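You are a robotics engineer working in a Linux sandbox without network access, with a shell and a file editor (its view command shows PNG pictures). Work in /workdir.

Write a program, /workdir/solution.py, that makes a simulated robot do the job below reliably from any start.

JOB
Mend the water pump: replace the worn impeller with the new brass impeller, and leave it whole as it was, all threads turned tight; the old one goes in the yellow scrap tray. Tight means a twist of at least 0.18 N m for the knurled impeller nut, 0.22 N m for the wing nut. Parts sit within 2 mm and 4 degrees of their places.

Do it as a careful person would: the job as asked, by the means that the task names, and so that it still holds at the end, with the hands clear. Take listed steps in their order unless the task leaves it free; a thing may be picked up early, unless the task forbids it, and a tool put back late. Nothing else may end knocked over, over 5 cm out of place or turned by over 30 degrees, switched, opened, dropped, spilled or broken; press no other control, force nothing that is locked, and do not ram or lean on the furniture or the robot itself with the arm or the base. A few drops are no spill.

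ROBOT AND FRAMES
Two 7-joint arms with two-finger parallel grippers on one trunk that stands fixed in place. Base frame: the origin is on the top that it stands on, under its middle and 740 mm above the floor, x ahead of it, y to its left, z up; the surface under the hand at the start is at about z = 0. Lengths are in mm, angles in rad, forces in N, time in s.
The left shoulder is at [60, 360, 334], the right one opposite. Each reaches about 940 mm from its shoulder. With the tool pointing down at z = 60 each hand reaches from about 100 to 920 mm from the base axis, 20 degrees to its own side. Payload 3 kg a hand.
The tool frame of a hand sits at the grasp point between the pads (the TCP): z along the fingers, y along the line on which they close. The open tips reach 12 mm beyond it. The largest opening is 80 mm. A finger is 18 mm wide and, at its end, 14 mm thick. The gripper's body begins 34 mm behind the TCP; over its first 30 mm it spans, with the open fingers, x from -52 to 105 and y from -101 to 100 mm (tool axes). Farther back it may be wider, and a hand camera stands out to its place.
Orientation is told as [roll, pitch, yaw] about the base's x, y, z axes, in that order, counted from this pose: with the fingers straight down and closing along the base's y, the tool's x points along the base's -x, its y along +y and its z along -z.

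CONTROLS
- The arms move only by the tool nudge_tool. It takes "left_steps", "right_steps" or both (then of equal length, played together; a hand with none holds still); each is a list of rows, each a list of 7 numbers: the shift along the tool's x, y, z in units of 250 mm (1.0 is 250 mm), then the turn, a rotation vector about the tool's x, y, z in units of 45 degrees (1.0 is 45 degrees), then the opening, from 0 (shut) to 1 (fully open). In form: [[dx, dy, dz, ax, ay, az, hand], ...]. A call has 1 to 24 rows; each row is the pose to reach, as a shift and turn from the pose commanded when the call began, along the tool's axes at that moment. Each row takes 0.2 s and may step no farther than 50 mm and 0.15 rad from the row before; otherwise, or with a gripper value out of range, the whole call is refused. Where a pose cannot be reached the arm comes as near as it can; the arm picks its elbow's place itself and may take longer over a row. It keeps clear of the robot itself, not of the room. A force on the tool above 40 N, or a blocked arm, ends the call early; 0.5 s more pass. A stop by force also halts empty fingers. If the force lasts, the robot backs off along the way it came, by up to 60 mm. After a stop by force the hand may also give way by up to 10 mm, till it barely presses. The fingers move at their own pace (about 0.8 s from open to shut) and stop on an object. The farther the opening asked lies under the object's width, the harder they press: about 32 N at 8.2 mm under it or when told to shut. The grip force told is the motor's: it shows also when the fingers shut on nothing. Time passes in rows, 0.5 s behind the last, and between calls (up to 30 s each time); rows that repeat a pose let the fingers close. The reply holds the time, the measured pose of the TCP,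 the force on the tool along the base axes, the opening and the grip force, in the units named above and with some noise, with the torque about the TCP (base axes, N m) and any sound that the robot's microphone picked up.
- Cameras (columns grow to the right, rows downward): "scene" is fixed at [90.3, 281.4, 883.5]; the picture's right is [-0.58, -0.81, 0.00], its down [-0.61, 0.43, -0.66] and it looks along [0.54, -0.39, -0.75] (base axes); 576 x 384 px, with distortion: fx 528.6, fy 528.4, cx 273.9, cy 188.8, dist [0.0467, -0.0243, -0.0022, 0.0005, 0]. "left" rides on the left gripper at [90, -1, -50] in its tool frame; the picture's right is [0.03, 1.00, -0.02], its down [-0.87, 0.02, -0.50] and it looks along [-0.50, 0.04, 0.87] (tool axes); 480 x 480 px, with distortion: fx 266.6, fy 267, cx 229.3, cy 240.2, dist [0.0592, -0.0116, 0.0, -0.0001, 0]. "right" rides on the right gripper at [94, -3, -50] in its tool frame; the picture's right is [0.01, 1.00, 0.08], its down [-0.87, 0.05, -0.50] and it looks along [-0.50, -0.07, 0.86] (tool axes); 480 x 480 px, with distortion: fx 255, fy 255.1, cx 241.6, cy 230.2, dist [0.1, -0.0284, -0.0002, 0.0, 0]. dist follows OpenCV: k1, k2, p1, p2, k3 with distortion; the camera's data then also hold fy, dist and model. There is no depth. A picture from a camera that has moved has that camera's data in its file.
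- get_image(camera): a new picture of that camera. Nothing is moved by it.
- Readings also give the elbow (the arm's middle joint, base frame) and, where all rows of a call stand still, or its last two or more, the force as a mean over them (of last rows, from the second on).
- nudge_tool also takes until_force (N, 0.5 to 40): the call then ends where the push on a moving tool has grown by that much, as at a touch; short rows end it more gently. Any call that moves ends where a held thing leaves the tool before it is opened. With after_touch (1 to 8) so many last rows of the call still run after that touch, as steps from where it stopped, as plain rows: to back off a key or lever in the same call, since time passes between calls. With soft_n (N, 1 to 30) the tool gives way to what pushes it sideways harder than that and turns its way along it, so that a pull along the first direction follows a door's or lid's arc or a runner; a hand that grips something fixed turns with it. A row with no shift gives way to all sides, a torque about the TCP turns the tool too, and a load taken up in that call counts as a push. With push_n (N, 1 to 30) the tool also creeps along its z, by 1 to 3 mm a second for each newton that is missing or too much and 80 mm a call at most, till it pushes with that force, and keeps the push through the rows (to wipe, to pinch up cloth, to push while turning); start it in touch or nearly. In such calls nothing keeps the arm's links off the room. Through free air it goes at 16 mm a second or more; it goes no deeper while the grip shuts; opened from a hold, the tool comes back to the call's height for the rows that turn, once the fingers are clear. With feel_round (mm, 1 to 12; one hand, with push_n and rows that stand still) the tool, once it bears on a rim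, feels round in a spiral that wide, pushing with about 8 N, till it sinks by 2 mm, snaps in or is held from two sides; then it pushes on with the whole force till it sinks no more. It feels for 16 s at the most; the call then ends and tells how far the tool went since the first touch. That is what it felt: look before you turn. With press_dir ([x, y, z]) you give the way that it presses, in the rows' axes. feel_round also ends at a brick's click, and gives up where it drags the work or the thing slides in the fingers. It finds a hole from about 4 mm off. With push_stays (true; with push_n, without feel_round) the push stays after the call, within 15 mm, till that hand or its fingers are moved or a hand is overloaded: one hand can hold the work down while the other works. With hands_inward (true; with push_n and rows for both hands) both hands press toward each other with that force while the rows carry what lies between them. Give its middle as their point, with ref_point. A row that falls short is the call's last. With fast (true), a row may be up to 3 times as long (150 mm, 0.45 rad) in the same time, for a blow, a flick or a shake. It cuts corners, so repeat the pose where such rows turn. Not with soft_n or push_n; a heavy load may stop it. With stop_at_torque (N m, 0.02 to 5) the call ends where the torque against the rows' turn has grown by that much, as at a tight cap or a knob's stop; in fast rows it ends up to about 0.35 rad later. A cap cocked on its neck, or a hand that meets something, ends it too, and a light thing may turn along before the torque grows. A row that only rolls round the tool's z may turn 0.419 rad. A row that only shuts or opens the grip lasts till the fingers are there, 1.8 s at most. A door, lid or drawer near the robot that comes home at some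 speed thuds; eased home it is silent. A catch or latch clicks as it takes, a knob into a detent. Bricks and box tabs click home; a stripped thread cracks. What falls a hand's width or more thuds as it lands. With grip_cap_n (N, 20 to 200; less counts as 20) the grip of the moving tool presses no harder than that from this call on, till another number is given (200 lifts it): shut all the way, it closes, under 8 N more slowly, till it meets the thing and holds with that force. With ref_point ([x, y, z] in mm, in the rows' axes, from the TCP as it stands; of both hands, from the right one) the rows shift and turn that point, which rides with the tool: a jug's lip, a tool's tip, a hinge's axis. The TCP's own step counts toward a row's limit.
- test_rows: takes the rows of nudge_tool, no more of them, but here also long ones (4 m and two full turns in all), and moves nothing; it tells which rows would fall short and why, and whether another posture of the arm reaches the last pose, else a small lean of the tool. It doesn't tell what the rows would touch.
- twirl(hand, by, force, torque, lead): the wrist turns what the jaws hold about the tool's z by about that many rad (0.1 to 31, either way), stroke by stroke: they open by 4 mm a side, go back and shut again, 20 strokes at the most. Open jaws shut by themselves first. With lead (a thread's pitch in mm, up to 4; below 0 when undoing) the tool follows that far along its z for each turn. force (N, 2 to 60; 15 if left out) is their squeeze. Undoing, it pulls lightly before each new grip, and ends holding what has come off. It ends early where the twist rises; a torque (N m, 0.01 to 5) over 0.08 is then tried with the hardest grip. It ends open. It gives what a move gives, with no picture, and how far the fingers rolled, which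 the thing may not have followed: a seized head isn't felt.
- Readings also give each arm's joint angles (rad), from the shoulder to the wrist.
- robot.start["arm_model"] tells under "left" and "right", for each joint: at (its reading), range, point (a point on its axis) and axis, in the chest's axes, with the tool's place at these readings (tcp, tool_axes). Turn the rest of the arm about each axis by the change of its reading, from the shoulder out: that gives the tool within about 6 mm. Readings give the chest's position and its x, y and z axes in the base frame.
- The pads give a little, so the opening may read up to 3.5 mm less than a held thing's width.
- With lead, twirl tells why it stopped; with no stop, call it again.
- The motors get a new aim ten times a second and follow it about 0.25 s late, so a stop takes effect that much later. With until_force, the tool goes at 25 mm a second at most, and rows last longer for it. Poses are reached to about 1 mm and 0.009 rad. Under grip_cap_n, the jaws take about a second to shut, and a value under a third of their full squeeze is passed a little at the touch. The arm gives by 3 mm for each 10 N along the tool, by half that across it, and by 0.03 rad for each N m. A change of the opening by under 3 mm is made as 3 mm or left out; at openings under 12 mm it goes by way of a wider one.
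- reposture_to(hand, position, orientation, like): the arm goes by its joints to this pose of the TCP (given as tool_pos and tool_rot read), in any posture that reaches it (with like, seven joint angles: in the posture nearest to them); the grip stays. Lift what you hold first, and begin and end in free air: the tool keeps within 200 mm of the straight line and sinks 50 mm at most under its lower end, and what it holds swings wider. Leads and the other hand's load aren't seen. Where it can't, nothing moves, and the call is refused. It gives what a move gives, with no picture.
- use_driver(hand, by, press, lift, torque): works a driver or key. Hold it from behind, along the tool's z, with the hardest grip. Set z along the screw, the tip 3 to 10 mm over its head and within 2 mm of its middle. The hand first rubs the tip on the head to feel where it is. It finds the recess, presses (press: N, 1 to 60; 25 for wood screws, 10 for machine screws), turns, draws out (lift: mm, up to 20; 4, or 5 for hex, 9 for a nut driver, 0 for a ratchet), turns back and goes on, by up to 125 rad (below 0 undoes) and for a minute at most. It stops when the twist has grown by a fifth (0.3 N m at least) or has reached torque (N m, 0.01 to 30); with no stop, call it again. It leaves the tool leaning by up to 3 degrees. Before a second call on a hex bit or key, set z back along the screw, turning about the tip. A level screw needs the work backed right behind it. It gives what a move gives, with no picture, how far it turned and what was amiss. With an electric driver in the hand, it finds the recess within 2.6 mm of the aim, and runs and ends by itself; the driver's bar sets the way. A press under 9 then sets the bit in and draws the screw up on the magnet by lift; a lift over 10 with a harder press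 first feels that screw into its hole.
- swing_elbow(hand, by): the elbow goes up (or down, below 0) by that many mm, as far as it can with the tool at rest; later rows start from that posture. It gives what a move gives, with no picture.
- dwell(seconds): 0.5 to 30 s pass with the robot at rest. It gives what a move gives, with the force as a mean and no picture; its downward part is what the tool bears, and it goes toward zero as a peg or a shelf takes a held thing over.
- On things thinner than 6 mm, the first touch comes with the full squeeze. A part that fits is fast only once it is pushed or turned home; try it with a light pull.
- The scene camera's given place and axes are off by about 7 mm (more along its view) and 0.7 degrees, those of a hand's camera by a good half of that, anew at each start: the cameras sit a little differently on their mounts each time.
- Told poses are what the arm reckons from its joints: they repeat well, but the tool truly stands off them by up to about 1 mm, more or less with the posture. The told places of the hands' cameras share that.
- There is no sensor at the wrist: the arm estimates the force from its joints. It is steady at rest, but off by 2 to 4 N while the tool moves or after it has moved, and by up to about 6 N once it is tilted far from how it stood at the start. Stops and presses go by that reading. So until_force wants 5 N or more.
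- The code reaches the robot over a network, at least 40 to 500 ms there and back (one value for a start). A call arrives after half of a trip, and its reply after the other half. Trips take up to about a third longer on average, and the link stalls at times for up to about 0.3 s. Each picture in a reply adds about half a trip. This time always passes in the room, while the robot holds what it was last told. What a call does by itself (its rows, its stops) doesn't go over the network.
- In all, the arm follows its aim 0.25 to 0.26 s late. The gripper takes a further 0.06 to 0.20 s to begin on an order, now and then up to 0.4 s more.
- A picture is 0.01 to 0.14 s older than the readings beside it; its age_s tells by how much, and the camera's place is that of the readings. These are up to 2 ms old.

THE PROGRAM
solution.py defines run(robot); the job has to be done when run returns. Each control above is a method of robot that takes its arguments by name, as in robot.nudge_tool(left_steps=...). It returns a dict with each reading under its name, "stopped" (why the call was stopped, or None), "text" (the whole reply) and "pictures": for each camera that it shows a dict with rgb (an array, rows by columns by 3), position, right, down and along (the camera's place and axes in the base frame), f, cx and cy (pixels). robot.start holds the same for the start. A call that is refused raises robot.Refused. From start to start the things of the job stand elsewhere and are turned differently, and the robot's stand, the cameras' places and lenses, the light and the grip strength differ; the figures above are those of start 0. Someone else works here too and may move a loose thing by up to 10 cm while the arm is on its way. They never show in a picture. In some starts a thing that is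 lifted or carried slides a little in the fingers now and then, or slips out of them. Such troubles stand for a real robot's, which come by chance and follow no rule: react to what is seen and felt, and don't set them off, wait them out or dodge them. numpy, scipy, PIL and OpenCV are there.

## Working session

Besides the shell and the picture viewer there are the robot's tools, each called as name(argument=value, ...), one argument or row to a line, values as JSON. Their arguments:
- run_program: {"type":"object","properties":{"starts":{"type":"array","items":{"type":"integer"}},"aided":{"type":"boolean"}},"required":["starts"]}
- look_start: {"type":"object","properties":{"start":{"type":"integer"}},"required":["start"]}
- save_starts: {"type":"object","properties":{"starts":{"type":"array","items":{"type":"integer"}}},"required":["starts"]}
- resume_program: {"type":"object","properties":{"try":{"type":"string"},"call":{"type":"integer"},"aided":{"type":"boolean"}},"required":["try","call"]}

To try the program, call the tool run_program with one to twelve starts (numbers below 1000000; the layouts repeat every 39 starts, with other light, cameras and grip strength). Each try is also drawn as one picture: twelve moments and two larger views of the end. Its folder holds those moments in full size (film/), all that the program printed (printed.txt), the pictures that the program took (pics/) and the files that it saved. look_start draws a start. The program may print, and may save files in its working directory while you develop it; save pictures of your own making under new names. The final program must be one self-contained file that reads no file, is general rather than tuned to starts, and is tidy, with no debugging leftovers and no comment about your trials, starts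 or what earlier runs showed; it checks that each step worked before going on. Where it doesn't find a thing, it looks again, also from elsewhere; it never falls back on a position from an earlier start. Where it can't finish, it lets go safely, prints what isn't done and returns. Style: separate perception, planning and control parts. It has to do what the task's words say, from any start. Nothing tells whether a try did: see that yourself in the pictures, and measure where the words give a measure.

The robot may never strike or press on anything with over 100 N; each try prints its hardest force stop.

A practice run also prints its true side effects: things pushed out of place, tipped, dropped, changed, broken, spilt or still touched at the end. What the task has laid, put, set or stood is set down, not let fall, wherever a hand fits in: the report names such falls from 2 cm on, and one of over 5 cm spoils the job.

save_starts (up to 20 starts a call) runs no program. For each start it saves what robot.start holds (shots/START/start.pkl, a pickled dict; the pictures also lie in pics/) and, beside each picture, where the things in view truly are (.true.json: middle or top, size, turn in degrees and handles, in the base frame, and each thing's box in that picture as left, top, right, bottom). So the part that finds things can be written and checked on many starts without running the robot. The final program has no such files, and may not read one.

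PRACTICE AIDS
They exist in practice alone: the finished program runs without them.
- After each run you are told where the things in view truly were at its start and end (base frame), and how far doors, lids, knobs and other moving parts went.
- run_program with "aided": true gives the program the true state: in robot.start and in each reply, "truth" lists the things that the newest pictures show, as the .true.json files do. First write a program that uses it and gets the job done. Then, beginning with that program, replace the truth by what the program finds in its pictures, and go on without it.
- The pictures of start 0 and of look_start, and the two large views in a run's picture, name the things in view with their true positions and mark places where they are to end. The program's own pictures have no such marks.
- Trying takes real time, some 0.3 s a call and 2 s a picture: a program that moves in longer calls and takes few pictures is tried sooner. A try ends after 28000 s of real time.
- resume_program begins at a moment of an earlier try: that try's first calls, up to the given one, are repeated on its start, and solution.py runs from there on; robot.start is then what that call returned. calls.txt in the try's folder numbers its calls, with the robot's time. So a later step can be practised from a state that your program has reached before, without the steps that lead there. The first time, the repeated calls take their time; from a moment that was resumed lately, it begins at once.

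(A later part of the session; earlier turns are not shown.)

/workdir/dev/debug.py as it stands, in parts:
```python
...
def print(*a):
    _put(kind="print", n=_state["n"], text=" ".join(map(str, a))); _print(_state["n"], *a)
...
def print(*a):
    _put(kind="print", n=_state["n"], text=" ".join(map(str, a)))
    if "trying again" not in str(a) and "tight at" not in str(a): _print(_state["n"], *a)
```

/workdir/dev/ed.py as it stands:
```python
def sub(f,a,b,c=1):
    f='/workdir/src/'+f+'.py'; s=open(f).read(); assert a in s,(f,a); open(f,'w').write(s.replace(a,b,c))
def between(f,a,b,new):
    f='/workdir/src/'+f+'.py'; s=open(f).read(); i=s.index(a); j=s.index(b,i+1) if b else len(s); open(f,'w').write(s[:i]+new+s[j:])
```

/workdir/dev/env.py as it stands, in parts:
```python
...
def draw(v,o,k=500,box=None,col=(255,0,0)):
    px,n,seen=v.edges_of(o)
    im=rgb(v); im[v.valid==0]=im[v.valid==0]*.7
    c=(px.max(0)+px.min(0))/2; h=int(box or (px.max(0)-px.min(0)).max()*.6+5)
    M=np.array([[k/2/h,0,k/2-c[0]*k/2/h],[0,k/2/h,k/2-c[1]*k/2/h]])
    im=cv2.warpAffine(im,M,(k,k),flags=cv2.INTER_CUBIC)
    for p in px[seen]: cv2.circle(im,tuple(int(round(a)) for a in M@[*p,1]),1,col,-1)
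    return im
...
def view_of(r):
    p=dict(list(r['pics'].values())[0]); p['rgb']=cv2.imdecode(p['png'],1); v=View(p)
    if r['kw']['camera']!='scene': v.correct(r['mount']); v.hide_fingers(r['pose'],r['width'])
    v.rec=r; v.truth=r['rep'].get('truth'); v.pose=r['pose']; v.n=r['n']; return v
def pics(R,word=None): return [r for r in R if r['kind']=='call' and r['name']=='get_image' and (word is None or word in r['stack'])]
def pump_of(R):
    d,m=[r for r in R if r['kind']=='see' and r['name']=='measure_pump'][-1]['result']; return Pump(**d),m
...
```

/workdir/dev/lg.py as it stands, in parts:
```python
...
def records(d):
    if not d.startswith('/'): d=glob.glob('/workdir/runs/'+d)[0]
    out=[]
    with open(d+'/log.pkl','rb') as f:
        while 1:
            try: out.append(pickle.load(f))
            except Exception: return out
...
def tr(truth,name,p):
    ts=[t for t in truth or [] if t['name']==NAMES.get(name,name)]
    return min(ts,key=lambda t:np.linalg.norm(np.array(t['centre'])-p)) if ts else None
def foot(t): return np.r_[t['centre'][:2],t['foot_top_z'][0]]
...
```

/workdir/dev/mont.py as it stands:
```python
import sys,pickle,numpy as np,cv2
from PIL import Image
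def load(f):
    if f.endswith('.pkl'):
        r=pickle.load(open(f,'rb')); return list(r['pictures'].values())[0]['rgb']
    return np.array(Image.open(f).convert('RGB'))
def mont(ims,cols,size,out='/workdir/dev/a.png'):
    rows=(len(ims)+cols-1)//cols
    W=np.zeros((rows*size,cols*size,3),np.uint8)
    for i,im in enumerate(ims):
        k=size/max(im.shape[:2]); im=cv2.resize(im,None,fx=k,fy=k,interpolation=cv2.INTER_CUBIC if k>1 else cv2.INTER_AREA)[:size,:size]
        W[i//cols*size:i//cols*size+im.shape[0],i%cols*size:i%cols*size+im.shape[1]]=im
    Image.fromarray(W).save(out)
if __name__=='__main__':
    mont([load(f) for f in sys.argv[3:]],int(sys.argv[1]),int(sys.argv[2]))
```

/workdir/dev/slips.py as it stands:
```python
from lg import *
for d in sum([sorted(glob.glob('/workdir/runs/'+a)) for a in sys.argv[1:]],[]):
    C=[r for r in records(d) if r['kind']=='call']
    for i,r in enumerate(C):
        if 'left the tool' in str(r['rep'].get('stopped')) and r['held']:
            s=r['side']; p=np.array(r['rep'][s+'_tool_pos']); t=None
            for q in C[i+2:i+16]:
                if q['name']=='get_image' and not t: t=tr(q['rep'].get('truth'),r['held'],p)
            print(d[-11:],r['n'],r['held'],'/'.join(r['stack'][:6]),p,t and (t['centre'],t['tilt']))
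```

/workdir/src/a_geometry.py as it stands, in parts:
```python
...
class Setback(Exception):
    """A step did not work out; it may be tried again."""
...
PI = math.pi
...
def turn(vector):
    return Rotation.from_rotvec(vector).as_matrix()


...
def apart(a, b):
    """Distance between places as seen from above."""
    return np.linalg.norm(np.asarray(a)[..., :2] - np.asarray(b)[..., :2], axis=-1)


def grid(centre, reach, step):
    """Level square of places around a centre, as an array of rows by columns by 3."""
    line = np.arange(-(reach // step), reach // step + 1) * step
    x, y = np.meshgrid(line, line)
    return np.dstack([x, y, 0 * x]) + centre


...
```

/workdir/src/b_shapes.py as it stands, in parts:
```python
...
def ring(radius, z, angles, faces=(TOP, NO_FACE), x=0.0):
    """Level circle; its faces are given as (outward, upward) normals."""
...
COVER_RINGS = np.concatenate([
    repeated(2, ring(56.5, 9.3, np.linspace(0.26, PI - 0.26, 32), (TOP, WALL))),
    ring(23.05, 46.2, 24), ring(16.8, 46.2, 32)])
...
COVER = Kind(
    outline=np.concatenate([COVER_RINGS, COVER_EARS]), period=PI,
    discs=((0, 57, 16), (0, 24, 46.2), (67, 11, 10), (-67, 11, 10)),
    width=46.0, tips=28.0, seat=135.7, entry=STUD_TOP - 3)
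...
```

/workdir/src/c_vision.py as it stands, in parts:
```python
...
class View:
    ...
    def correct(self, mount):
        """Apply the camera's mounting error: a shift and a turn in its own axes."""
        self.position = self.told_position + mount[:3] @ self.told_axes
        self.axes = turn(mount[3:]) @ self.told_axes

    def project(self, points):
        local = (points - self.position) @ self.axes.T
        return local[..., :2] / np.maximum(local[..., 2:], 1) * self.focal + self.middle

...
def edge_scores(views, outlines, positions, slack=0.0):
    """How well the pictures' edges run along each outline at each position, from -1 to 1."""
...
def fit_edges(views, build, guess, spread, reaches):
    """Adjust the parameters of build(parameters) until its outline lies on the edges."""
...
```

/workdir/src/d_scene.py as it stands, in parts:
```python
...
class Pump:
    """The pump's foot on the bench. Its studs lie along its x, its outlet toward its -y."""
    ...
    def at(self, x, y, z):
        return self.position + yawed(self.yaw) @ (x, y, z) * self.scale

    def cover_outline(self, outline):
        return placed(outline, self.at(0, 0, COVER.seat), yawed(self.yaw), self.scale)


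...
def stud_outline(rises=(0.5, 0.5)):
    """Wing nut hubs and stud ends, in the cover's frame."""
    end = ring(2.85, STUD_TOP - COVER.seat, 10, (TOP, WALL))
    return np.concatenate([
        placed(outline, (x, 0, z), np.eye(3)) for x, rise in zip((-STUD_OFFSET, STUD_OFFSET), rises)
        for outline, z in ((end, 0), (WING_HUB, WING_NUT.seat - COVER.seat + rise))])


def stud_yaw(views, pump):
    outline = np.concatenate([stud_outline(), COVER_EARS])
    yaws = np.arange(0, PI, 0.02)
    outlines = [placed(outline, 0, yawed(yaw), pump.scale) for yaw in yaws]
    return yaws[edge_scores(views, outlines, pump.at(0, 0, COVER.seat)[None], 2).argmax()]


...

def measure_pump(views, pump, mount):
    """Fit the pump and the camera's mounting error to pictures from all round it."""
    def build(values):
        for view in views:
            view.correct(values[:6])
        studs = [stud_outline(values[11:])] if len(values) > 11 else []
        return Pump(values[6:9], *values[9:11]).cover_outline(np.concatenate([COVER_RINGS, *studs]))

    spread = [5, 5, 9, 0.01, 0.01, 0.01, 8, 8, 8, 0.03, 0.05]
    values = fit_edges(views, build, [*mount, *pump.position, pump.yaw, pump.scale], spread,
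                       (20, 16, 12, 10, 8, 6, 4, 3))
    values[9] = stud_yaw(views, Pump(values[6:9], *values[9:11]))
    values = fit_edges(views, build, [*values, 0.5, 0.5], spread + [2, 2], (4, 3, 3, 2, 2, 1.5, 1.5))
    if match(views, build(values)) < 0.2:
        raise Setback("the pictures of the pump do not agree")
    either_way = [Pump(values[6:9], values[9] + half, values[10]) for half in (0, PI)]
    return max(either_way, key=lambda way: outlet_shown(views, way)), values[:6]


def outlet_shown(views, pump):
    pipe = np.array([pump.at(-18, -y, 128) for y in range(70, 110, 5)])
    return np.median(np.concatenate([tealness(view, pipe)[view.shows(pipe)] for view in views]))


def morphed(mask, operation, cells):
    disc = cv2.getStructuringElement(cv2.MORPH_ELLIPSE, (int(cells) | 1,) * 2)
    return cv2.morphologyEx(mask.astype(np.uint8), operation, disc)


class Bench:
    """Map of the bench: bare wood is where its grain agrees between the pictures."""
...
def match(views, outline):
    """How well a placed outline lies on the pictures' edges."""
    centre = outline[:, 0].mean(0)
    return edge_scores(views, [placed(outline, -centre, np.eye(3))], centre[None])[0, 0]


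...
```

run_program(
  starts=[0,1,5,7,9,10,14,15,16,18,19,27],
  aided=true,
)

```text
start 0: the program ran to its end; ended at 883 s after 456 calls; force stops 0; side effects: wp wing0 on the floor; picture: runs/026_start0/film.png
truly, at the start (base frame, mm): new brass impeller middle [545.0, 60.0, 13.0], turned 98.0 degrees; pump inlet cover middle [705.0, -5.0, 158.0], turned -170.0 degrees; knurled impeller nut middle [705.0, -5.0, 158.0], turned -170.0 degrees; wing nut middle [770.0, 6.0, 154.0], turned -170.0 degrees; wing nut middle [639.0, -17.0, 154.0], turned -170.0 degrees; pan top [431.0, -86.0, 4.0], turned -154.0 degrees; leaflet middle [700.0, -284.0, 142.0], turned -169.0 degrees; yellow scrap tray middle [431.0, -86.0, 15.0], turned -154.0 degrees
truly, at the end (base frame, mm): new brass impeller middle [545.0, 60.0, 13.0], turned 98.0 degrees; pump inlet cover middle [345.0, 55.0, 23.0], turned -170.0 degrees; knurled impeller nut middle [705.0, -5.0, 166.0], turned -178.0 degrees; wing nut middle [788.0, 2250.0, -731.0], turned -15.0 degrees; wing nut middle [595.0, 176.0, 9.0], turned -91.0 degrees; worn impeller middle [705.0, -5.0, 135.0], turned -170.0 degrees; leaflet middle [700.0, -284.0, 142.0], turned -169.0 degrees; yellow scrap tray middle [431.0, -86.0, 15.0], turned -154.0 degrees
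first  [-77. 198.   1.] off 41.0 180 9.0
second [ 475. 2218. -743.] off 2241.0 0 9.0
knurle [  1.  -1. 158.] off 2.0 0 10.1
456 done

start 1: the program ran to its end; ended at 674 s after 344 calls; force stops 0; side effects: none; picture: runs/026_start1/film.png
truly, at the start (base frame, mm): new brass impeller middle [357.0, -73.0, 5.0], turned -156.0 degrees; pump inlet cover middle [704.0, -174.0, 171.0], turned -178.0 degrees; knurled impeller nut middle [704.0, -174.0, 173.0], turned 148.0 degrees; wing nut middle [780.0, -171.0, 167.0], turned -65.0 degrees; wing nut middle [628.0, -177.0, 166.0], turned -178.0 degrees; pan top [432.0, -258.0, -6.0], turned 167.0 degrees; yellow scrap tray middle [432.0, -258.0, 6.0], turned 167.0 degrees; leaflet middle [704.0, -451.0, 114.0], turned -176.0 degrees
truly, at the end (base frame, mm): new brass impeller middle [357.0, -73.0, 5.0], turned -156.0 degrees; pump inlet cover middle [524.0, -54.0, 16.0], turned -178.0 degrees; knurled impeller nut middle [704.0, -174.0, 180.0], turned -162.0 degrees; wing nut middle [866.0, -134.0, 1.0], turned 39.0 degrees; wing nut middle [624.0, -156.0, 9.0], turned 171.0 degrees; worn impeller middle [704.0, -174.0, 145.0], turned -178.0 degrees; pan top [432.0, -258.0, -6.0], turned 167.0 degrees; leaflet middle [704.0, -451.0, 114.0], turned -176.0 degrees; yellow scrap tray middle [432.0, -258.0, 6.0], turned 167.0 degrees
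first  [-70.  19.   3.] off 132.0 90 14.1
second [144.  29.   0.] off 91.0 0 9.7
knurle [  0.  -0. 158.] off 2.0 0 9.7
344 done

start 5: the program ran to its end; ended at 637 s after 357 calls; force stops 0; side effects: none; picture: runs/026_start5/film.png
truly, at the start (base frame, mm): new brass impeller middle [562.0, 323.0, 11.0], turned 83.0 degrees; pump inlet cover middle [757.0, 337.0, 172.0], turned -145.0 degrees; knurled impeller nut middle [757.0, 337.0, 172.0], turned -145.0 degrees; wing nut middle [818.0, 380.0, 169.0], turned 118.0 degrees; wing nut middle [696.0, 295.0, 168.0], turned -145.0 degrees; pan top [574.0, 99.0, 0.0], turned -127.0 degrees; yellow scrap tray middle [574.0, 99.0, 11.0], turned -127.0 degrees
truly, at the end (base frame, mm): new brass impeller middle [562.0, 323.0, 11.0], turned 83.0 degrees; pump inlet cover middle [426.0, 227.0, 22.0], turned -146.0 degrees; knurled impeller nut middle [733.0, 309.0, 148.0], turned -10.0 degrees; wing nut middle [651.0, 248.0, 7.0], turned 148.0 degrees; wing nut middle [948.0, 513.0, 4.0], turned 7.0 degrees; worn impeller middle [757.0, 337.0, 147.0], turned -145.0 degrees; pan top [574.0, 99.0, 0.0], turned -127.0 degrees; leaflet middle [924.0, 170.0, 120.0], turned -154.0 degrees; yellow scrap tray middle [574.0, 99.0, 11.0], turned -127.0 degrees
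first  [231.  33.  -5.] off 181.0 123 12.6
second [-124.  -12.    1.] off 209.0 0 9.9
knurle [-32.  -9. 120.] off 33.0 140 18.0
357 done

start 7: the program ran to its end; ended at 628 s after 346 calls; force stops 0; side effects: none; picture: runs/026_start7/film.png
truly, at the start (base frame, mm): new brass impeller middle [473.0, 116.0, 7.0], turned -10.0 degrees; pump inlet cover middle [714.0, 52.0, 170.0], turned -166.0 degrees; knurled impeller nut middle [714.0, 52.0, 170.0], turned -166.0 degrees; wing nut middle [787.0, 71.0, 168.0], turned 65.0 degrees; wing nut middle [642.0, 34.0, 168.0], turned -77.0 degrees; pan top [441.0, -115.0, -4.0], turned -123.0 degrees; leaflet middle [816.0, -214.0, 121.0], turned -170.0 degrees
truly, at the end (base frame, mm): new brass impeller middle [473.0, 116.0, 7.0], turned -10.0 degrees; pump inlet cover middle [345.0, 72.0, 18.0], turned -165.0 degrees; knurled impeller nut middle [684.0, 36.0, 146.0], turned -96.0 degrees; wing nut middle [781.0, 239.0, 1.0], turned -172.0 degrees; wing nut middle [601.0, 91.0, 1.0], turned 19.0 degrees; worn impeller middle [715.0, 52.0, 145.0], turned -165.0 degrees; pan top [441.0, -115.0, -4.0], turned -123.0 degrees; leaflet middle [816.0, -214.0, 121.0], turned -170.0 degrees; yellow scrap tray middle [441.0, -115.0, 7.0], turned -123.0 degrees
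first  [-90.  58.  -5.] off 124.0 90 13.4
second [ 99. 147.  -5.] off 162.0 90 13.4
knurle [-30.  -8. 124.] off 32.0 140 14.3
346 done

start 9: the program ran to its end; ended at 536 s after 261 calls; force stops 0; side effects: wp cover on the floor; picture: runs/026_start9/film.png
truly, at the start (base frame, mm): new brass impeller middle [453.0, -13.0, 4.0], turned -28.0 degrees; pump inlet cover middle [706.0, -111.0, 163.0], turned -177.0 degrees; knurled impeller nut middle [706.0, -111.0, 163.0], turned 5.0 degrees; wing nut middle [779.0, -107.0, 159.0], turned -177.0 degrees; wing nut middle [633.0, -115.0, 160.0], turned 132.0 degrees; pan top [383.0, -200.0, -6.0], turned -176.0 degrees; leaflet middle [779.0, -361.0, 117.0], turned -174.0 degrees; yellow scrap tray middle [383.0, -200.0, 6.0], turned -176.0 degrees
truly, at the end (base frame, mm): new brass impeller middle [453.0, -13.0, 4.0], turned -28.0 degrees; pump inlet cover middle [360.0, 916.0, -725.0], turned 106.0 degrees; knurled impeller nut middle [706.0, -111.0, 163.0], turned 5.0 degrees; wing nut middle [812.0, -243.0, -2.0], turned -168.0 degrees; wing nut middle [557.0, -283.0, -2.0], turned 118.0 degrees; worn impeller middle [706.0, -111.0, 138.0], turned -177.0 degrees; pan top [383.0, -200.0, -6.0], turned -176.0 degrees; yellow scrap tray middle [383.0, -200.0, 6.0], turned -176.0 degrees; leaflet middle [779.0, -361.0, 117.0], turned -174.0 degrees
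first  [-145. -151.   -5.] off 97.0 90 12.9
second [  91. -126.   -5.] off 133.0 90 12.9
261 not done: the cover was not found

start 10: the program ran to its end; ended at 702 s after 410 calls; force stops 0; side effects: none; picture: runs/026_start10/film.png
truly, at the start (base frame, mm): new brass impeller middle [507.0, 29.0, 7.0], turned 72.0 degrees; pump inlet cover middle [712.0, 17.0, 153.0], turned -167.0 degrees; knurled impeller nut middle [712.0, 17.0, 152.0], turned -167.0 degrees; wing nut middle [778.0, 33.0, 150.0], turned -135.0 degrees; wing nut middle [647.0, 2.0, 150.0], turned -7.0 degrees; pan top [425.0, -145.0, -2.0], turned -154.0 degrees
truly, at the end (base frame, mm): new brass impeller middle [507.0, 29.0, 7.0], turned 72.0 degrees; pump inlet cover middle [362.0, 47.0, 17.0], turned -167.0 degrees; knurled impeller nut middle [720.0, 39.0, 134.0], turned -58.0 degrees; wing nut middle [904.0, -44.0, 0.0], turned -29.0 degrees; wing nut middle [542.0, 73.0, 1.0], turned 81.0 degrees; worn impeller middle [712.0, 17.0, 130.0], turned -167.0 degrees; pan top [425.0, -145.0, -2.0], turned -154.0 degrees; leaflet middle [797.0, -214.0, 122.0], turned -166.0 degrees; yellow scrap tray middle [425.0, -145.0, 9.0], turned -154.0 degrees
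first  [-153.   91.   -4.] off 50.0 90 13.0
second [ 172. -104.   -4.] off 147.0 123 12.0
knurle [ 12.  18. 126.] off 20.0 135 16.0
410 done

start 14: the program ran to its end; ended at 506 s after 275 calls; force stops 0; side effects: none; picture: runs/026_start14/film.png
truly, at the start (base frame, mm): new brass impeller middle [513.0, -112.0, 13.0], turned 175.0 degrees; pump inlet cover middle [614.0, -257.0, 177.0], turned 178.0 degrees; knurled impeller nut middle [614.0, -257.0, 179.0], turned 164.0 degrees; wing nut middle [690.0, -260.0, 173.0], turned 178.0 degrees; wing nut middle [539.0, -255.0, 173.0], turned 178.0 degrees; pan top [334.0, -189.0, 2.0], turned 165.0 degrees; leaflet middle [663.0, -516.0, 137.0], turned -180.0 degrees
truly, at the end (base frame, mm): new brass impeller middle [513.0, -112.0, 13.0], turned 175.0 degrees; pump inlet cover middle [354.0, -368.0, 24.0], turned 178.0 degrees; knurled impeller nut middle [604.0, -294.0, 153.0], turned 0.0 degrees; wing nut middle [429.0, -370.0, 20.0], turned -175.0 degrees; wing nut middle [397.0, -102.0, 6.0], turned 14.0 degrees; worn impeller middle [614.0, -257.0, 151.0], turned 179.0 degrees; pan top [334.0, -190.0, 3.0], turned 165.0 degrees; leaflet middle [663.0, -516.0, 137.0], turned -180.0 degrees; yellow scrap tray middle [334.0, -190.0, 14.0], turned 165.0 degrees
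first  [-197.  132.   -6.] off 25.0 123 12.4
second [ 68.   0. 152.] off 2.0 0 9.8
knurle [ -8. -33. 121.] off 35.0 85 16.9
275 done

start 15: the program ran to its end; ended at 631 s after 303 calls; force stops 0; side effects: wp wing1 on the floor; picture: runs/026_start15/film.png
truly, at the start (base frame, mm): new brass impeller middle [471.0, 21.0, 14.0], turned -13.0 degrees; pump inlet cover middle [617.0, -107.0, 178.0], turned -179.0 degrees; knurled impeller nut middle [617.0, -107.0, 178.0], turned -57.0 degrees; wing nut middle [692.0, -105.0, 174.0], turned -83.0 degrees; wing nut middle [542.0, -109.0, 174.0], turned 49.0 degrees; pan top [394.0, -132.0, 4.0], turned -169.0 degrees; leaflet middle [665.0, -373.0, 131.0], turned -173.0 degrees
truly, at the end (base frame, mm): new brass impeller middle [471.0, 21.0, 14.0], turned -13.0 degrees; pump inlet cover middle [277.0, 13.0, 26.0], turned -179.0 degrees; knurled impeller nut middle [592.0, -82.0, 154.0], turned -21.0 degrees; wing nut middle [352.0, 15.0, 21.0], turned -146.0 degrees; worn impeller middle [617.0, -107.0, 152.0], turned -178.0 degrees; pan top [394.0, -132.0, 4.0], turned -169.0 degrees; leaflet middle [665.0, -373.0, 131.0], turned -173.0 degrees; yellow scrap tray middle [394.0, -132.0, 16.0], turned -169.0 degrees
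first  [-485.   83. -666.] off 553.0 123 11.6
second [ 70.  -1. 152.] off 3.0 23 16.1
knurle [-21.  23. 119.] off 33.0 131 18.8
303 done

start 16: the program ran to its end; ended at 464 s after 266 calls; force stops 0; side effects: none; picture: runs/026_start16/film.png
truly, at the start (base frame, mm): new brass impeller middle [449.0, -65.0, 14.0], turned 99.0 degrees; pump inlet cover middle [607.0, -156.0, 174.0], turned 176.0 degrees; knurled impeller nut middle [607.0, -156.0, 174.0], turned 150.0 degrees; wing nut middle [680.0, -161.0, 171.0], turned -78.0 degrees; wing nut middle [534.0, -151.0, 171.0], turned 31.0 degrees; pan top [400.0, -207.0, 3.0], turned 168.0 degrees; leaflet middle [549.0, -431.0, 142.0], turned 176.0 degrees
truly, at the end (base frame, mm): new brass impeller middle [449.0, -65.0, 14.0], turned 99.0 degrees; pump inlet cover middle [307.0, -5.0, 24.0], turned 177.0 degrees; knurled impeller nut middle [493.0, -310.0, 11.0], turned 75.0 degrees; wing nut middle [716.0, -158.0, 7.0], turned -167.0 degrees; wing nut middle [616.0, -55.0, 7.0], turned 5.0 degrees; worn impeller middle [607.0, -156.0, 148.0], turned 176.0 degrees; pan top [400.0, -207.0, 3.0], turned 168.0 degrees; leaflet middle [549.0, -431.0, 142.0], turned 176.0 degrees; yellow scrap tray middle [400.0, -207.0, 13.0], turned 168.0 degrees
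first  [ 2. 92. -5.] off 102.0 90 12.7
second [99.  5. -5.] off 33.0 90 12.7
knurle [ -93. -148.   -4.] off 188.0 89 15.5
266 done

start 18: the program ran to its end; ended at 26 s after 16 calls; force stops 0; side effects: none; picture: runs/026_start18/film.png
truly, at the start (base frame, mm): new brass impeller middle [554.0, -81.0, 7.0], turned 93.0 degrees; pump inlet cover middle [646.0, -198.0, 150.0], turned 178.0 degrees; knurled impeller nut middle [646.0, -198.0, 149.0], turned 178.0 degrees; wing nut middle [712.0, -201.0, 146.0], turned -89.0 degrees; wing nut middle [581.0, -195.0, 147.0], turned -126.0 degrees; pan top [367.0, -218.0, -1.0], turned 173.0 degrees; leaflet middle [551.0, -475.0, 132.0], turned 178.0 degrees; yellow scrap tray middle [367.0, -218.0, 11.0], turned 173.0 degrees
truly, at the end (base frame, mm): new brass impeller middle [554.0, -81.0, 7.0], turned 93.0 degrees; pump inlet cover middle [646.0, -198.0, 150.0], turned 178.0 degrees; knurled impeller nut middle [646.0, -198.0, 149.0], turned 178.0 degrees; wing nut middle [712.0, -201.0, 146.0], turned -89.0 degrees; wing nut middle [581.0, -195.0, 147.0], turned -126.0 degrees; pan top [367.0, -218.0, -1.0], turned 173.0 degrees; yellow scrap tray middle [367.0, -218.0, 11.0], turned 173.0 degrees; leaflet middle [551.0, -475.0, 132.0], turned 178.0 degrees
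16 CRASH Setback('the pictures of the pump do not agree') ['_exp:1490', 'survey:1205', '_g:1460', 'measure_pump:488']

start 19: the program ran to its end; ended at 549 s after 291 calls; force stops 0; side effects: wp wing1 on the floor; picture: runs/026_start19/film.png
truly, at the start (base frame, mm): new brass impeller middle [507.0, -145.0, 7.0], turned -12.0 degrees; pump inlet cover middle [644.0, -238.0, 154.0], turned 176.0 degrees; knurled impeller nut middle [644.0, -238.0, 155.0], turned -131.0 degrees; wing nut middle [711.0, -243.0, 150.0], turned 176.0 degrees; wing nut middle [576.0, -233.0, 150.0], turned 176.0 degrees; pan top [326.0, -235.0, -2.0], turned 171.0 degrees
truly, at the end (base frame, mm): new brass impeller middle [507.0, -145.0, 7.0], turned -12.0 degrees; pump inlet cover middle [334.0, -68.0, 17.0], turned 176.0 degrees; knurled impeller nut middle [551.0, -325.0, 3.0], turned -23.0 degrees; wing nut middle [759.0, -246.0, 3.0], turned -172.0 degrees; wing nut middle [1451.0, 291.0, -739.0], turned -149.0 degrees; worn impeller middle [644.0, -238.0, 131.0], turned 176.0 degrees; pan top [326.0, -235.0, -2.0], turned 171.0 degrees; leaflet middle [679.0, -481.0, 131.0], turned 172.0 degrees; yellow scrap tray middle [326.0, -235.0, 10.0], turned 171.0 degrees
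first  [ 758.  582. -739.] off 811.0 90 13.9
second [115.   0.  -0.] off 45.0 0 9.9
knurle [-85. -93.  -0.] off 122.0 0 9.9
291 done

start 27: the program ran to its end; ended at 730 s after 342 calls; force stops 0; side effects: wp wing1 on the floor; picture: runs/026_start27/film.png
truly, at the start (base frame, mm): new brass impeller middle [565.0, 377.0, 4.0], turned 121.0 degrees; pump inlet cover middle [754.0, 374.0, 150.0], turned -144.0 degrees; knurled impeller nut middle [754.0, 374.0, 150.0], turned -144.0 degrees; wing nut middle [808.0, 414.0, 148.0], turned 175.0 degrees; wing nut middle [700.0, 334.0, 147.0], turned 9.0 degrees; pan top [506.0, 223.0, -6.0], turned -128.0 degrees
truly, at the end (base frame, mm): new brass impeller middle [565.0, 377.0, 4.0], turned 121.0 degrees; pump inlet cover middle [774.0, 541.0, 14.0], turned -144.0 degrees; knurled impeller nut middle [754.0, 374.0, 157.0], turned -152.0 degrees; wing nut middle [-385.0, 199.0, -742.0], turned 40.0 degrees; worn impeller middle [754.0, 374.0, 127.0], turned -144.0 degrees; pan top [506.0, 223.0, -6.0], turned -128.0 degrees; leaflet middle [870.0, 112.0, 132.0], turned -145.0 degrees; yellow scrap tray middle [506.0, 223.0, 5.0], turned -128.0 degrees
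first  [-1017.   530.  -742.] off 1073.0 90 12.9
second [ 30. -10. 140.] off 31.0 90 12.9
knurle [  0.  -0. 156.] off 1.0 0 10.0
342 done
```

```bash
cd /workdir/dev; python3 slips.py '026*' | grep -v "_exp/grip\| grip "; python3 lg.py 026_start9 print; python3 lg.py 026_start9 205 226 | cut -c1-210 | grep -v "look/"; python3 lg.py 026_start18 see
```

```text
026_start27 177 cover park/set_down/carry/reach_to/travel/swing_to [774.3 533.5 233.6] ([774.0, 541.0, 14.0], 0)
/026_start9 206 cover park/set_down/carry/reach_to/travel/swing_to [619.3   7.9 245.4] ([360.0, 916.0, -725.0], 0)
206 PRINT cover: it slipped out of the fingers; trying again
261 PRINT not done: the cover was not found
205 t415 carry/reach_to/travel [ 705.6 -111.4  244.2] -0.002 0.002 0.051 F[-1.  0. -5.] Mz-0.2 w50.3 g43 HELD [ 0.5  0.5 16.2] tilt 0 
206 t416 reach_to/travel/swing_to [619.3   7.9 245.4] 0.000 0.000 0.047 F[-4.  2.  1.] Mz-0.06 w3.1 g0 HELD [128.1 199.3 370.4] tilt 76 stopped (right hand): the held thing left the tool
206 PRINT cover: it slipped out of the fingers; trying again
207 t418 park/recover/grip [621.4   3.1 243.3] -0.004 0.002 0.042 F[-1. -0.  2.] Mz0.1 w0.0 g30 HELD [121.7 908.6 924.9] tilt 80 heard: thud, thud
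208 t419 park/recover/grip [621.4   3.1 243.2] -0.004 0.002 0.042 F[-1. -0.  2.] Mz0.09 w12.1 g0  
209 t420 park/recover [621.4   3.1 243.3] -0.004 0.002 0.042 F[-1. -0.  2.] Mz0.08 w12.1 g0  
210 t422 see_on_bench/reach_to/travel [621.3   3.1 243.2] -0.004 0.002 0.042 F[-1. -0.  2.] Mz0.09 w64.7 g0  
211 t424 see_on_bench/reach_to/travel [624.   -2.6 224.8] -0.005 0.004 -0.752 F[-1. -0.  2.] Mz-0.05 w64.7 g0  
212 t429 see_on_bench/reach_to/travel [622.8  -2.7 114.5] -0.003 0.004 -0.749 F[-1. -0.  1.] Mz0.05 w64.7 g0  
213 t430 find/see_on_bench/grip [622.8  -2.7 114.2] -0.005 0.004 -0.749 F[-1. -1.  1.] Mz0.0 w80.0 g0  
214 PIC park/find/see_on_bench/look
214 SEE locate_on_bench cover 0.05 [625.3  14.7 -10.5] rise -147.7 err [ 265.3 -901.3  739.5] dyaw -30.2 tilt 0/0
222 SEE locate_on_bench cover 0.17 [489.8  -5.3 -10.5] rise -147.7 err [ 129.8 -921.3  739.5] dyaw -86.2 tilt 0/0
223 t453 see_on_bench/reach_to/travel [622.    1.6 225. ] 0.007 0.005 1.852 F[-1. -0.  1.] Mz-0.02 w64.7 g0  
224 t455 see_on_bench/reach_to/travel [623.4  -1.9 225. ] -0.005 0.001 -0.761 F[-3. -1.  3.] Mz-0.06 w64.7 g0  
225 t460 see_on_bench/reach_to/travel [622.5  -2.3 114.9] -0.003 0.002 -0.752 F[-2. -1.  4.] Mz0.07 w64.7 g0  
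226 t461 find/see_on_bench/grip [622.4  -2.3 114.9] -0.005 0.002 -0.752 F[-2. -1.  4.] Mz0.09 w80.0 g0  
4 SEE sight_pump {'position': array([ 639.4, -207.1,    0. ]), 'yaw': np.float64(3.1), 'scale': np.float64(0.9747250272997212)}
```

```bash
cd /workdir/dev; cat > t3.py <<'EOF'
from env import *
R=records('026_start18'); V=[view_of(r) for r in pics(R,'survey')[-6:]]
pump=Pump(**[r for r in R if r['kind']=='see'][0]['result'])
def build(values):
    for view in V: view.correct(values[:6])
    return Pump(values[6:9], *values[9:11]).cover_outline(COVER_RINGS)
spread = [5, 5, 9, 0.01, 0.01, 0.01, 8, 8, 8, 0.03, 0.05]
g=np.array([0,0,0,0,0,0,*pump.position,pump.yaw,pump.scale])
ims=[draw(v,build(g),260,70) for v in V]
v=fit_edges(V,build,g,spread,(20,16,12,10,8,6,4,3)); print(v,v[3:6]*100,match(V,build(v)))
ims+=[draw(w,build(v),260,70) for w in V]
mont(ims,6,260)
EOF
python3 t3.py
```

```text
[  -8.97  -22.78    9.17    0.06   -0.02   -0.07  636.97 -218.08    5.37    3.1     0.91] [ 5.66 -2.38 -6.87] 0.23062798060649178
```

View /workdir/dev/a.png

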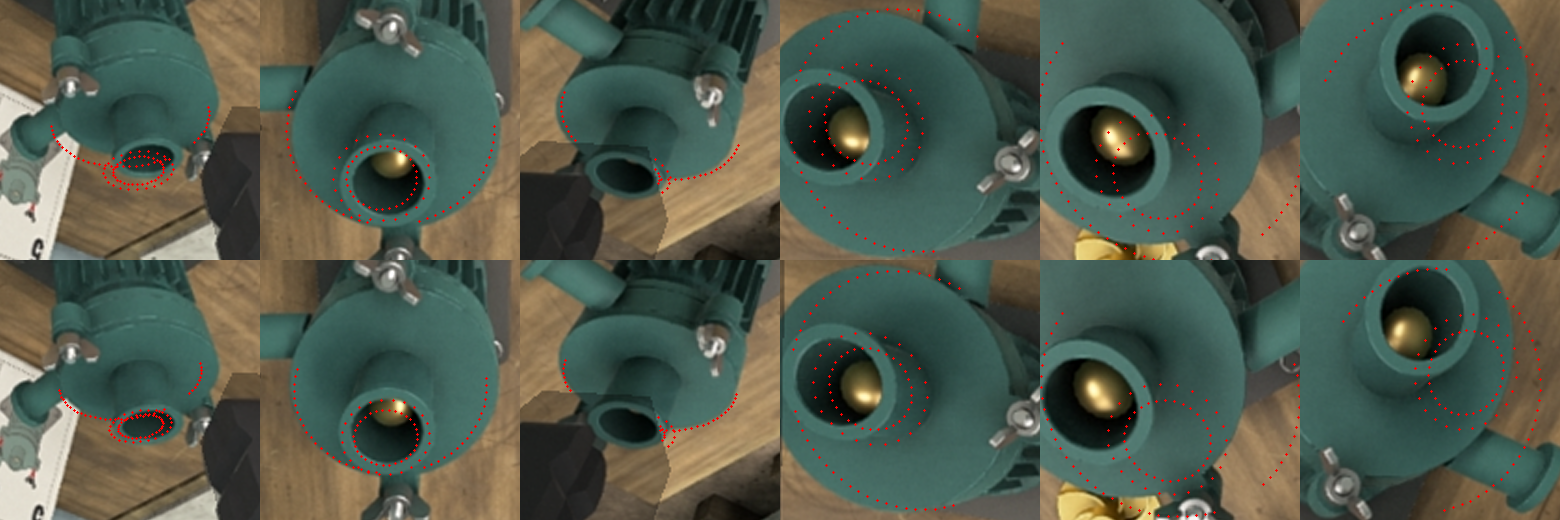

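```bash
cd /workdir/dev; python3 - <<'EOF'
from ed import *
between('d_scene','def measure_pump(','def outlet_shown(','''def measure_pump(views, pump, mount):
    """Fit the pump and the camera's mounting error to pictures from all round it."""
    def build(values):
        for view in views:
            view.correct(values[:6])
        studs = [stud_outline(values[11:])] if len(values) > 11 else []
        return Pump(values[6:9], *values[9:11]).cover_outline(np.concatenate([COVER_RINGS, *studs]))

    def misses(values):
        middle = build(values)[:, 0].mean(0)
        return np.r_[np.ravel([view.project(middle) for view in views]) - sightings, (values - guess) / spread]

    guess = np.array([*mount, *pump.position, pump.yaw, pump.scale])
    spread = [5, 5, 9, 0.01, 0.01, 0.01, 12, 12, 12, 0.03, 0.05]
    rings = build(guess)
    places = grid(rings[:, 0].mean(0), 33, 1.5).reshape(-1, 3)
    rings[:, 0] -= places.mean(0)
    sightings = np.ravel([view.project(places[edge_scores([view], [rings], places, 3).argmax()])
                          for view in views])
    values = least_squares(misses, guess, x_scale=spread, loss="cauchy", f_scale=3).x
    values = fit_edges(views, build, values, spread, (6, 5, 4, 3, 2))
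    values[9] = stud_yaw(views, Pump(values[6:9], *values[9:11]))
    values = fit_edges(views, build, [*values, 0.5, 0.5], spread + [2, 2], (4, 3, 3, 2, 2, 1.5, 1.5))
    if match(views, build(values)) < 0.3:
        raise Setback("the pictures of the pump do not agree")
    either_way = [Pump(values[6:9], values[9] + half, values[10]) for half in (0, PI)]
    return max(either_way, key=lambda way: outlet_shown(views, way)), values[:6]


''')
EOF
cat > t_meas.py <<'EOF'
from env import *
rng=np.random.default_rng(0)
for d in sum([sorted(glob.glob('/workdir/runs/'+a)) for a in sys.argv[1:]],[]):
    R=records(d); P=[r for r in pics(R,'survey') if 'find_pump' not in r['stack']]
    if len(P)<6: continue
    V=[view_of(r) for r in P]; t=tr(V[1].truth,'cover',0); out=[]
    for k in range(4):
        pump=Pump(**[r for r in R if r['kind']=='see' and r['result']][0]['result'])
        if k: pump.position=pump.position+rng.normal(size=3)*[7,7,4]; pump.scale+=rng.normal()*.02
        try:
            p,m=measure_pump(V[:6],pump,np.zeros(6)); out.append('%.1f/%.2f'%(apart(p.position,t['centre']),match(V[:6],p.cover_outline(np.concatenate([COVER_RINGS,stud_outline()])))))
            if k==0 and len(V)>6: p,m=measure_pump(V,p,m); out.append('[%s %.2f]'%(p.at(0,0,COVER.seat)-foot(t),match(V,p.cover_outline(np.concatenate([COVER_RINGS,stud_outline()])))))
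        except Setback: out.append('FAIL')
    print(d[-11:],*out)
EOF
python3 t_meas.py '025*' > /tmp/a.txt & python3 t_meas.py '026*'; wait; cat /tmp/a.txt
```

```text
/026_start0 2.3/0.66 [[-0.67  0.62 -0.88] 0.66] 2.1/0.66 2.0/0.66 2.3/0.66
/026_start1 1.1/0.70 [[-0.16  0.22 -1.09] 0.69] 1.3/0.70 0.9/0.70 1.0/0.70
026_start10 2.1/0.66 [[ 0.43  1.62 -2.01] 0.66] 2.1/0.66 2.2/0.66 2.1/0.66
026_start14 0.9/0.68 [[-0.2  -0.62  0.12] 0.68] 1.2/0.68 0.9/0.68 1.4/0.68
026_start15 1.9/0.69 [[-0.63 -0.37 -0.65] 0.69] 1.9/0.69 2.0/0.69 1.9/0.69
026_start16 3.3/0.68 [[-0.15  0.58 -0.99] 0.68] 3.4/0.68 3.0/0.68 3.1/0.68
026_start18 3.3/0.70 3.3/0.70 3.2/0.70 3.3/0.70
026_start19 1.2/0.60 [[-0.39  0.44 -0.92] 0.64] 1.2/0.60 1.3/0.60 1.4/0.60
026_start27 0.8/0.63 [[-0.33  0.07 -0.56] 0.64] 0.5/0.63 0.9/0.63 1.0/0.63
/026_start5 1.2/0.66 [[-0.05  0.23 -1.12] 0.66] 1.3/0.66 1.3/0.66 0.7/0.66
/026_start7 0.9/0.69 [[ 0.48  0.56 -1.56] 0.68] 0.9/0.69 0.9/0.69 0.9/0.69
/026_start9 0.4/0.67 [[ 0.12 -0.   -0.82] 0.67] 0.3/0.67 0.4/0.67 0.4/0.67
025_start11 1.0/0.67 [[ 0.51 -1.11 -0.86] 0.68] 1.0/0.67 1.0/0.67 1.0/0.67
025_start12 0.5/0.63 [[ 0.89 -0.51 -0.34] 0.64] 0.9/0.63 0.3/0.63 0.5/0.63
025_start13 2.0/0.67 [[ 0.85 -1.08 -1.08] 0.68] 1.7/0.67 1.7/0.67 1.9/0.67
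/025_start2 0.7/0.66 [[-0.41 -0.83 -2.28] 0.67] 1.0/0.66 0.8/0.66 1.7/0.66
025_start23 0.8/0.65 [[-0.35 -0.18  0.1 ] 0.66] 0.7/0.65 0.7/0.65 0.8/0.65
025_start29 0.8/0.66 [[0.02 0.31 0.03] 0.66] 0.8/0.66 0.6/0.66 0.5/0.66
/025_start3 0.9/0.66 [[-0.27  0.03 -0.75] 0.67] 1.0/0.66 0.7/0.66 1.1/0.66
025_start34 0.8/0.71 [[ 0.1  -0.77 -0.91] 0.71] 0.8/0.71 0.7/0.71 0.7/0.71
025_start36 5.1/0.64 [[-0.42  1.56 -0.93] 0.66] 5.3/0.65 5.2/0.64 4.8/0.64
/025_start4 1.4/0.65 [[ 0.09  0.74 -0.7 ] 0.66] 1.7/0.65 1.5/0.65 1.0/0.65
/025_start6 2.1/0.66 [[-0.37  0.65 -1.13] 0.65] 2.2/0.66 2.1/0.66 2.1/0.66
```

```bash
cd /workdir/dev; sed -i 's/if match(views, build(values)) < 0.3:/if match(views, build(values)) < 0.45:/' ../src/d_scene.py; cat > t3.py <<'EOF'
from env import *
E=[]
for d in sorted(glob.glob('/workdir/runs/02[056]*')):
    R=records(d); P=[r for r in pics(R,'survey') if 'find_pump' not in r['stack']]
    if len(P)<10: continue
    V=[view_of(r) for r in P]; pump,m=pump_of(R); s=P[0]['side']
    G=[r for r in R if r['kind']=='call' and 'spin' in r['stack'] and r['rep'][s+'_finger_force']>22 and apart(r['pose'],pump.position)<5]
    if len(G)<8: continue
    felt=np.mean([np.array(r['rep'][s+'_tool_pos'])[:2] for r in G],0)
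    O=[r for r in R if r['kind']=='call' and 'spin' in r['stack'] and r['rep'][s+'_finger_force']<3 and apart(r['pose'],pump.position)<5]
    F=np.mean([r['rep'][s+'_force'][:2] for r in G],0)-np.mean([r['rep'][s+'_force'][:2] for r in O],0)
    def build(v):
        for w in V: w.correct(v[:6]); w.axes=w.axes@turn([v[13],v[14],0])
        return Pump(v[6:9],*v[9:11]).cover_outline(np.concatenate([COVER_RINGS,stud_outline(v[11:13])]))
    v=fit_edges(V,build,[*m,*pump.position,pump.yaw,pump.scale,.5,.5,0,0],[5,5,9,.01,.01,.01,12,12,12,.03,.05,2,2,.005,.005],(3,2,2,1.5,1.5))
    t=np.mean([x['centre'][:2] for x in V[7].truth+V[8].truth if 'nut' in x['name'] or 'cover' in x['name']],0)
    E.append([*(pump.position[:2]-t),*(v[6:8]-t),*(felt-t),*F])
    print(d[-11:],np.array(E[-1]),v[13:]*1000)
E=np.array(E); print(E.std(0)); print(np.corrcoef(np.r_[E[:,2]-E[:,0],E[:,3]-E[:,1]],np.r_[E[:,6],E[:,7]])[0,1],np.corrcoef(np.r_[E[:,0],E[:,1]],np.r_[E[:,6],E[:,7]])[0,1])
EOF
python3 t3.py
```

```text
020_start12 [ 1.23 -0.42  1.04 -0.2   0.8  -0.27  0.04 -0.03] [-1.23 -1.16]
020_start17 [ 0.22 -0.04 -0.03 -0.01  0.16 -0.01 -1.14  0.46] [-0.25 -1.61]
/020_start2 [-0.12 -0.85 -0.14 -0.71 -0.23 -0.53 -0.17 -0.18] [-0.91 -0.08]
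/020_start8 [-0.77 -0.22 -0.27 -0.26 -0.51  0.1   1.4  -1.2 ] [0.23 3.19]
025_start11 [ 0.26 -0.86 -0.02 -0.56  0.06 -0.56  0.17  0.23] [-1.78 -1.7 ]
025_start12 [ 1.14 -0.26  0.95  0.04  1.04 -0.2  -0.92  0.16] [-1.82 -1.1 ]
025_start13 [ 0.6  -1.08  0.53 -1.26  0.48 -1.24 -0.79 -0.16] [ 1.08 -0.52]
/025_start2 [-0.16 -0.83 -0.04 -0.51 -0.2  -0.84 -0.53  0.54] [-2.23  0.86]
025_start23 [-0.35 -0.18 -0.29 -0.05 -0.26 -0.13 -0.19  0.31] [-0.77  0.36]
025_start29 [ 0.02  0.56 -0.    0.44 -0.05  0.44 -0.22 -0.35] [ 0.76 -0.16]
/025_start3 [-0.27  0.03 -0.16 -0.13 -0.3   0.02 -0.39 -0.96] [0.93 0.65]
025_start34 [ 0.1  -0.52  0.25 -0.54  0.34 -0.59  0.18  0.07] [0.02 0.9 ]
025_start36 [-0.17  1.31 -0.05  1.05 -0.14  1.2  -0.16 -0.73] [1.53 0.65]
/025_start4 [-0.16  0.49 -0.32  0.82 -0.13  0.61 -0.13  0.07] [-2.11 -0.93]
/025_start6 [-0.62  0.65 -0.15  0.64 -0.23  0.54  0.38  0.2 ] [-0.16  2.9 ]
/026_start0 [-0.42  0.87 -0.38  0.7  -0.39  0.75  0.29 -0.09] [1.07 0.19]
/026_start1 [-0.16  0.22 -0.1   0.58 -0.15  0.46  0.44  0.37] [-2.39  0.45]
026_start10 [ 0.18  1.37  0.45  1.13  0.29  1.22 -0.24  0.18] [1.97 1.68]
026_start14 [-0.45 -0.37 -0.37 -0.14 -0.36 -0.25 -0.58  0.1 ] [-1.41  0.55]
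026_start15 [-0.64 -0.37 -0.63 -0.12 -0.6  -0.18 -0.48 -0.38] [-1.51  0.1 ]
026_start16 [-0.15  0.58  0.04  0.46  0.01  0.6   0.22 -0.41] [0.71 1.28]
026_start19 [-0.14  0.44  0.04  0.74  0.01  0.43  0.09 -0.15] [-1.79  1.2 ]
026_start27 [-0.33  0.07 -0.43 -0.13 -0.38 -0.08  0.05 -0.26] [ 1.13 -0.64]
/026_start5 [-0.05 -0.02  0.19  0.17 -0.08 -0.03 -0.19 -0.13] [-1.03  1.44]
/026_start7 [ 0.23  0.31  0.23  0.15  0.17  0.12 -0.17 -0.18] [1.01 0.02]
[0.47 0.64 0.39 0.57 0.38 0.58 0.5  0.41]
0.5228209172338587 -0.2859913769447466
```

```bash
cd /workdir/dev; cat >> env.py <<'EOF'
def drops(pat='026*'):
    for d in sorted(glob.glob('/workdir/runs/'+pat)):
        R=records(d); P=pics(R,'dropped'); seen=[]
        for k in range(len(P)//4):
            V=[view_of(r) for r in P[4*k:4*k+4]]; name=['first wing nut','second wing nut','knurled nut'][k]
            ts=[t for v in V[::-1] for t in v.truth if t['name']==('wing nut' if k<2 else 'knurled impeller nut') and all(apart(t['centre'],o)>8 for o in seen) and (k or t['centre'][2]<100) and t['centre'][2]>-50]
            if ts: seen.append(ts[0]['centre']); yield d,R,name,V,ts[0]
EOF
cat > t3.py <<'EOF'
from env import *
ims=[]
for d,R,name,V,t in drops():
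    c=np.array(t['centre']); v=min(V,key=lambda v:np.linalg.norm(v.project(c)-[240,170])+1000*(not any(apart(x['centre'],c)<3 for x in v.truth)))
    im=draw(v,ring(.1,0,3)+[c,0*c,0*c,0*c],190,int(35*260/np.linalg.norm(c-v.position))); cv2.putText(im,d[-2:]+' %d'%t['tilt'],(3,14),0,.5,(255,255,255),1); ims.append(im)
mont(ims,8,190)
EOF
python3 t3.py
```

```text
(no output)
```

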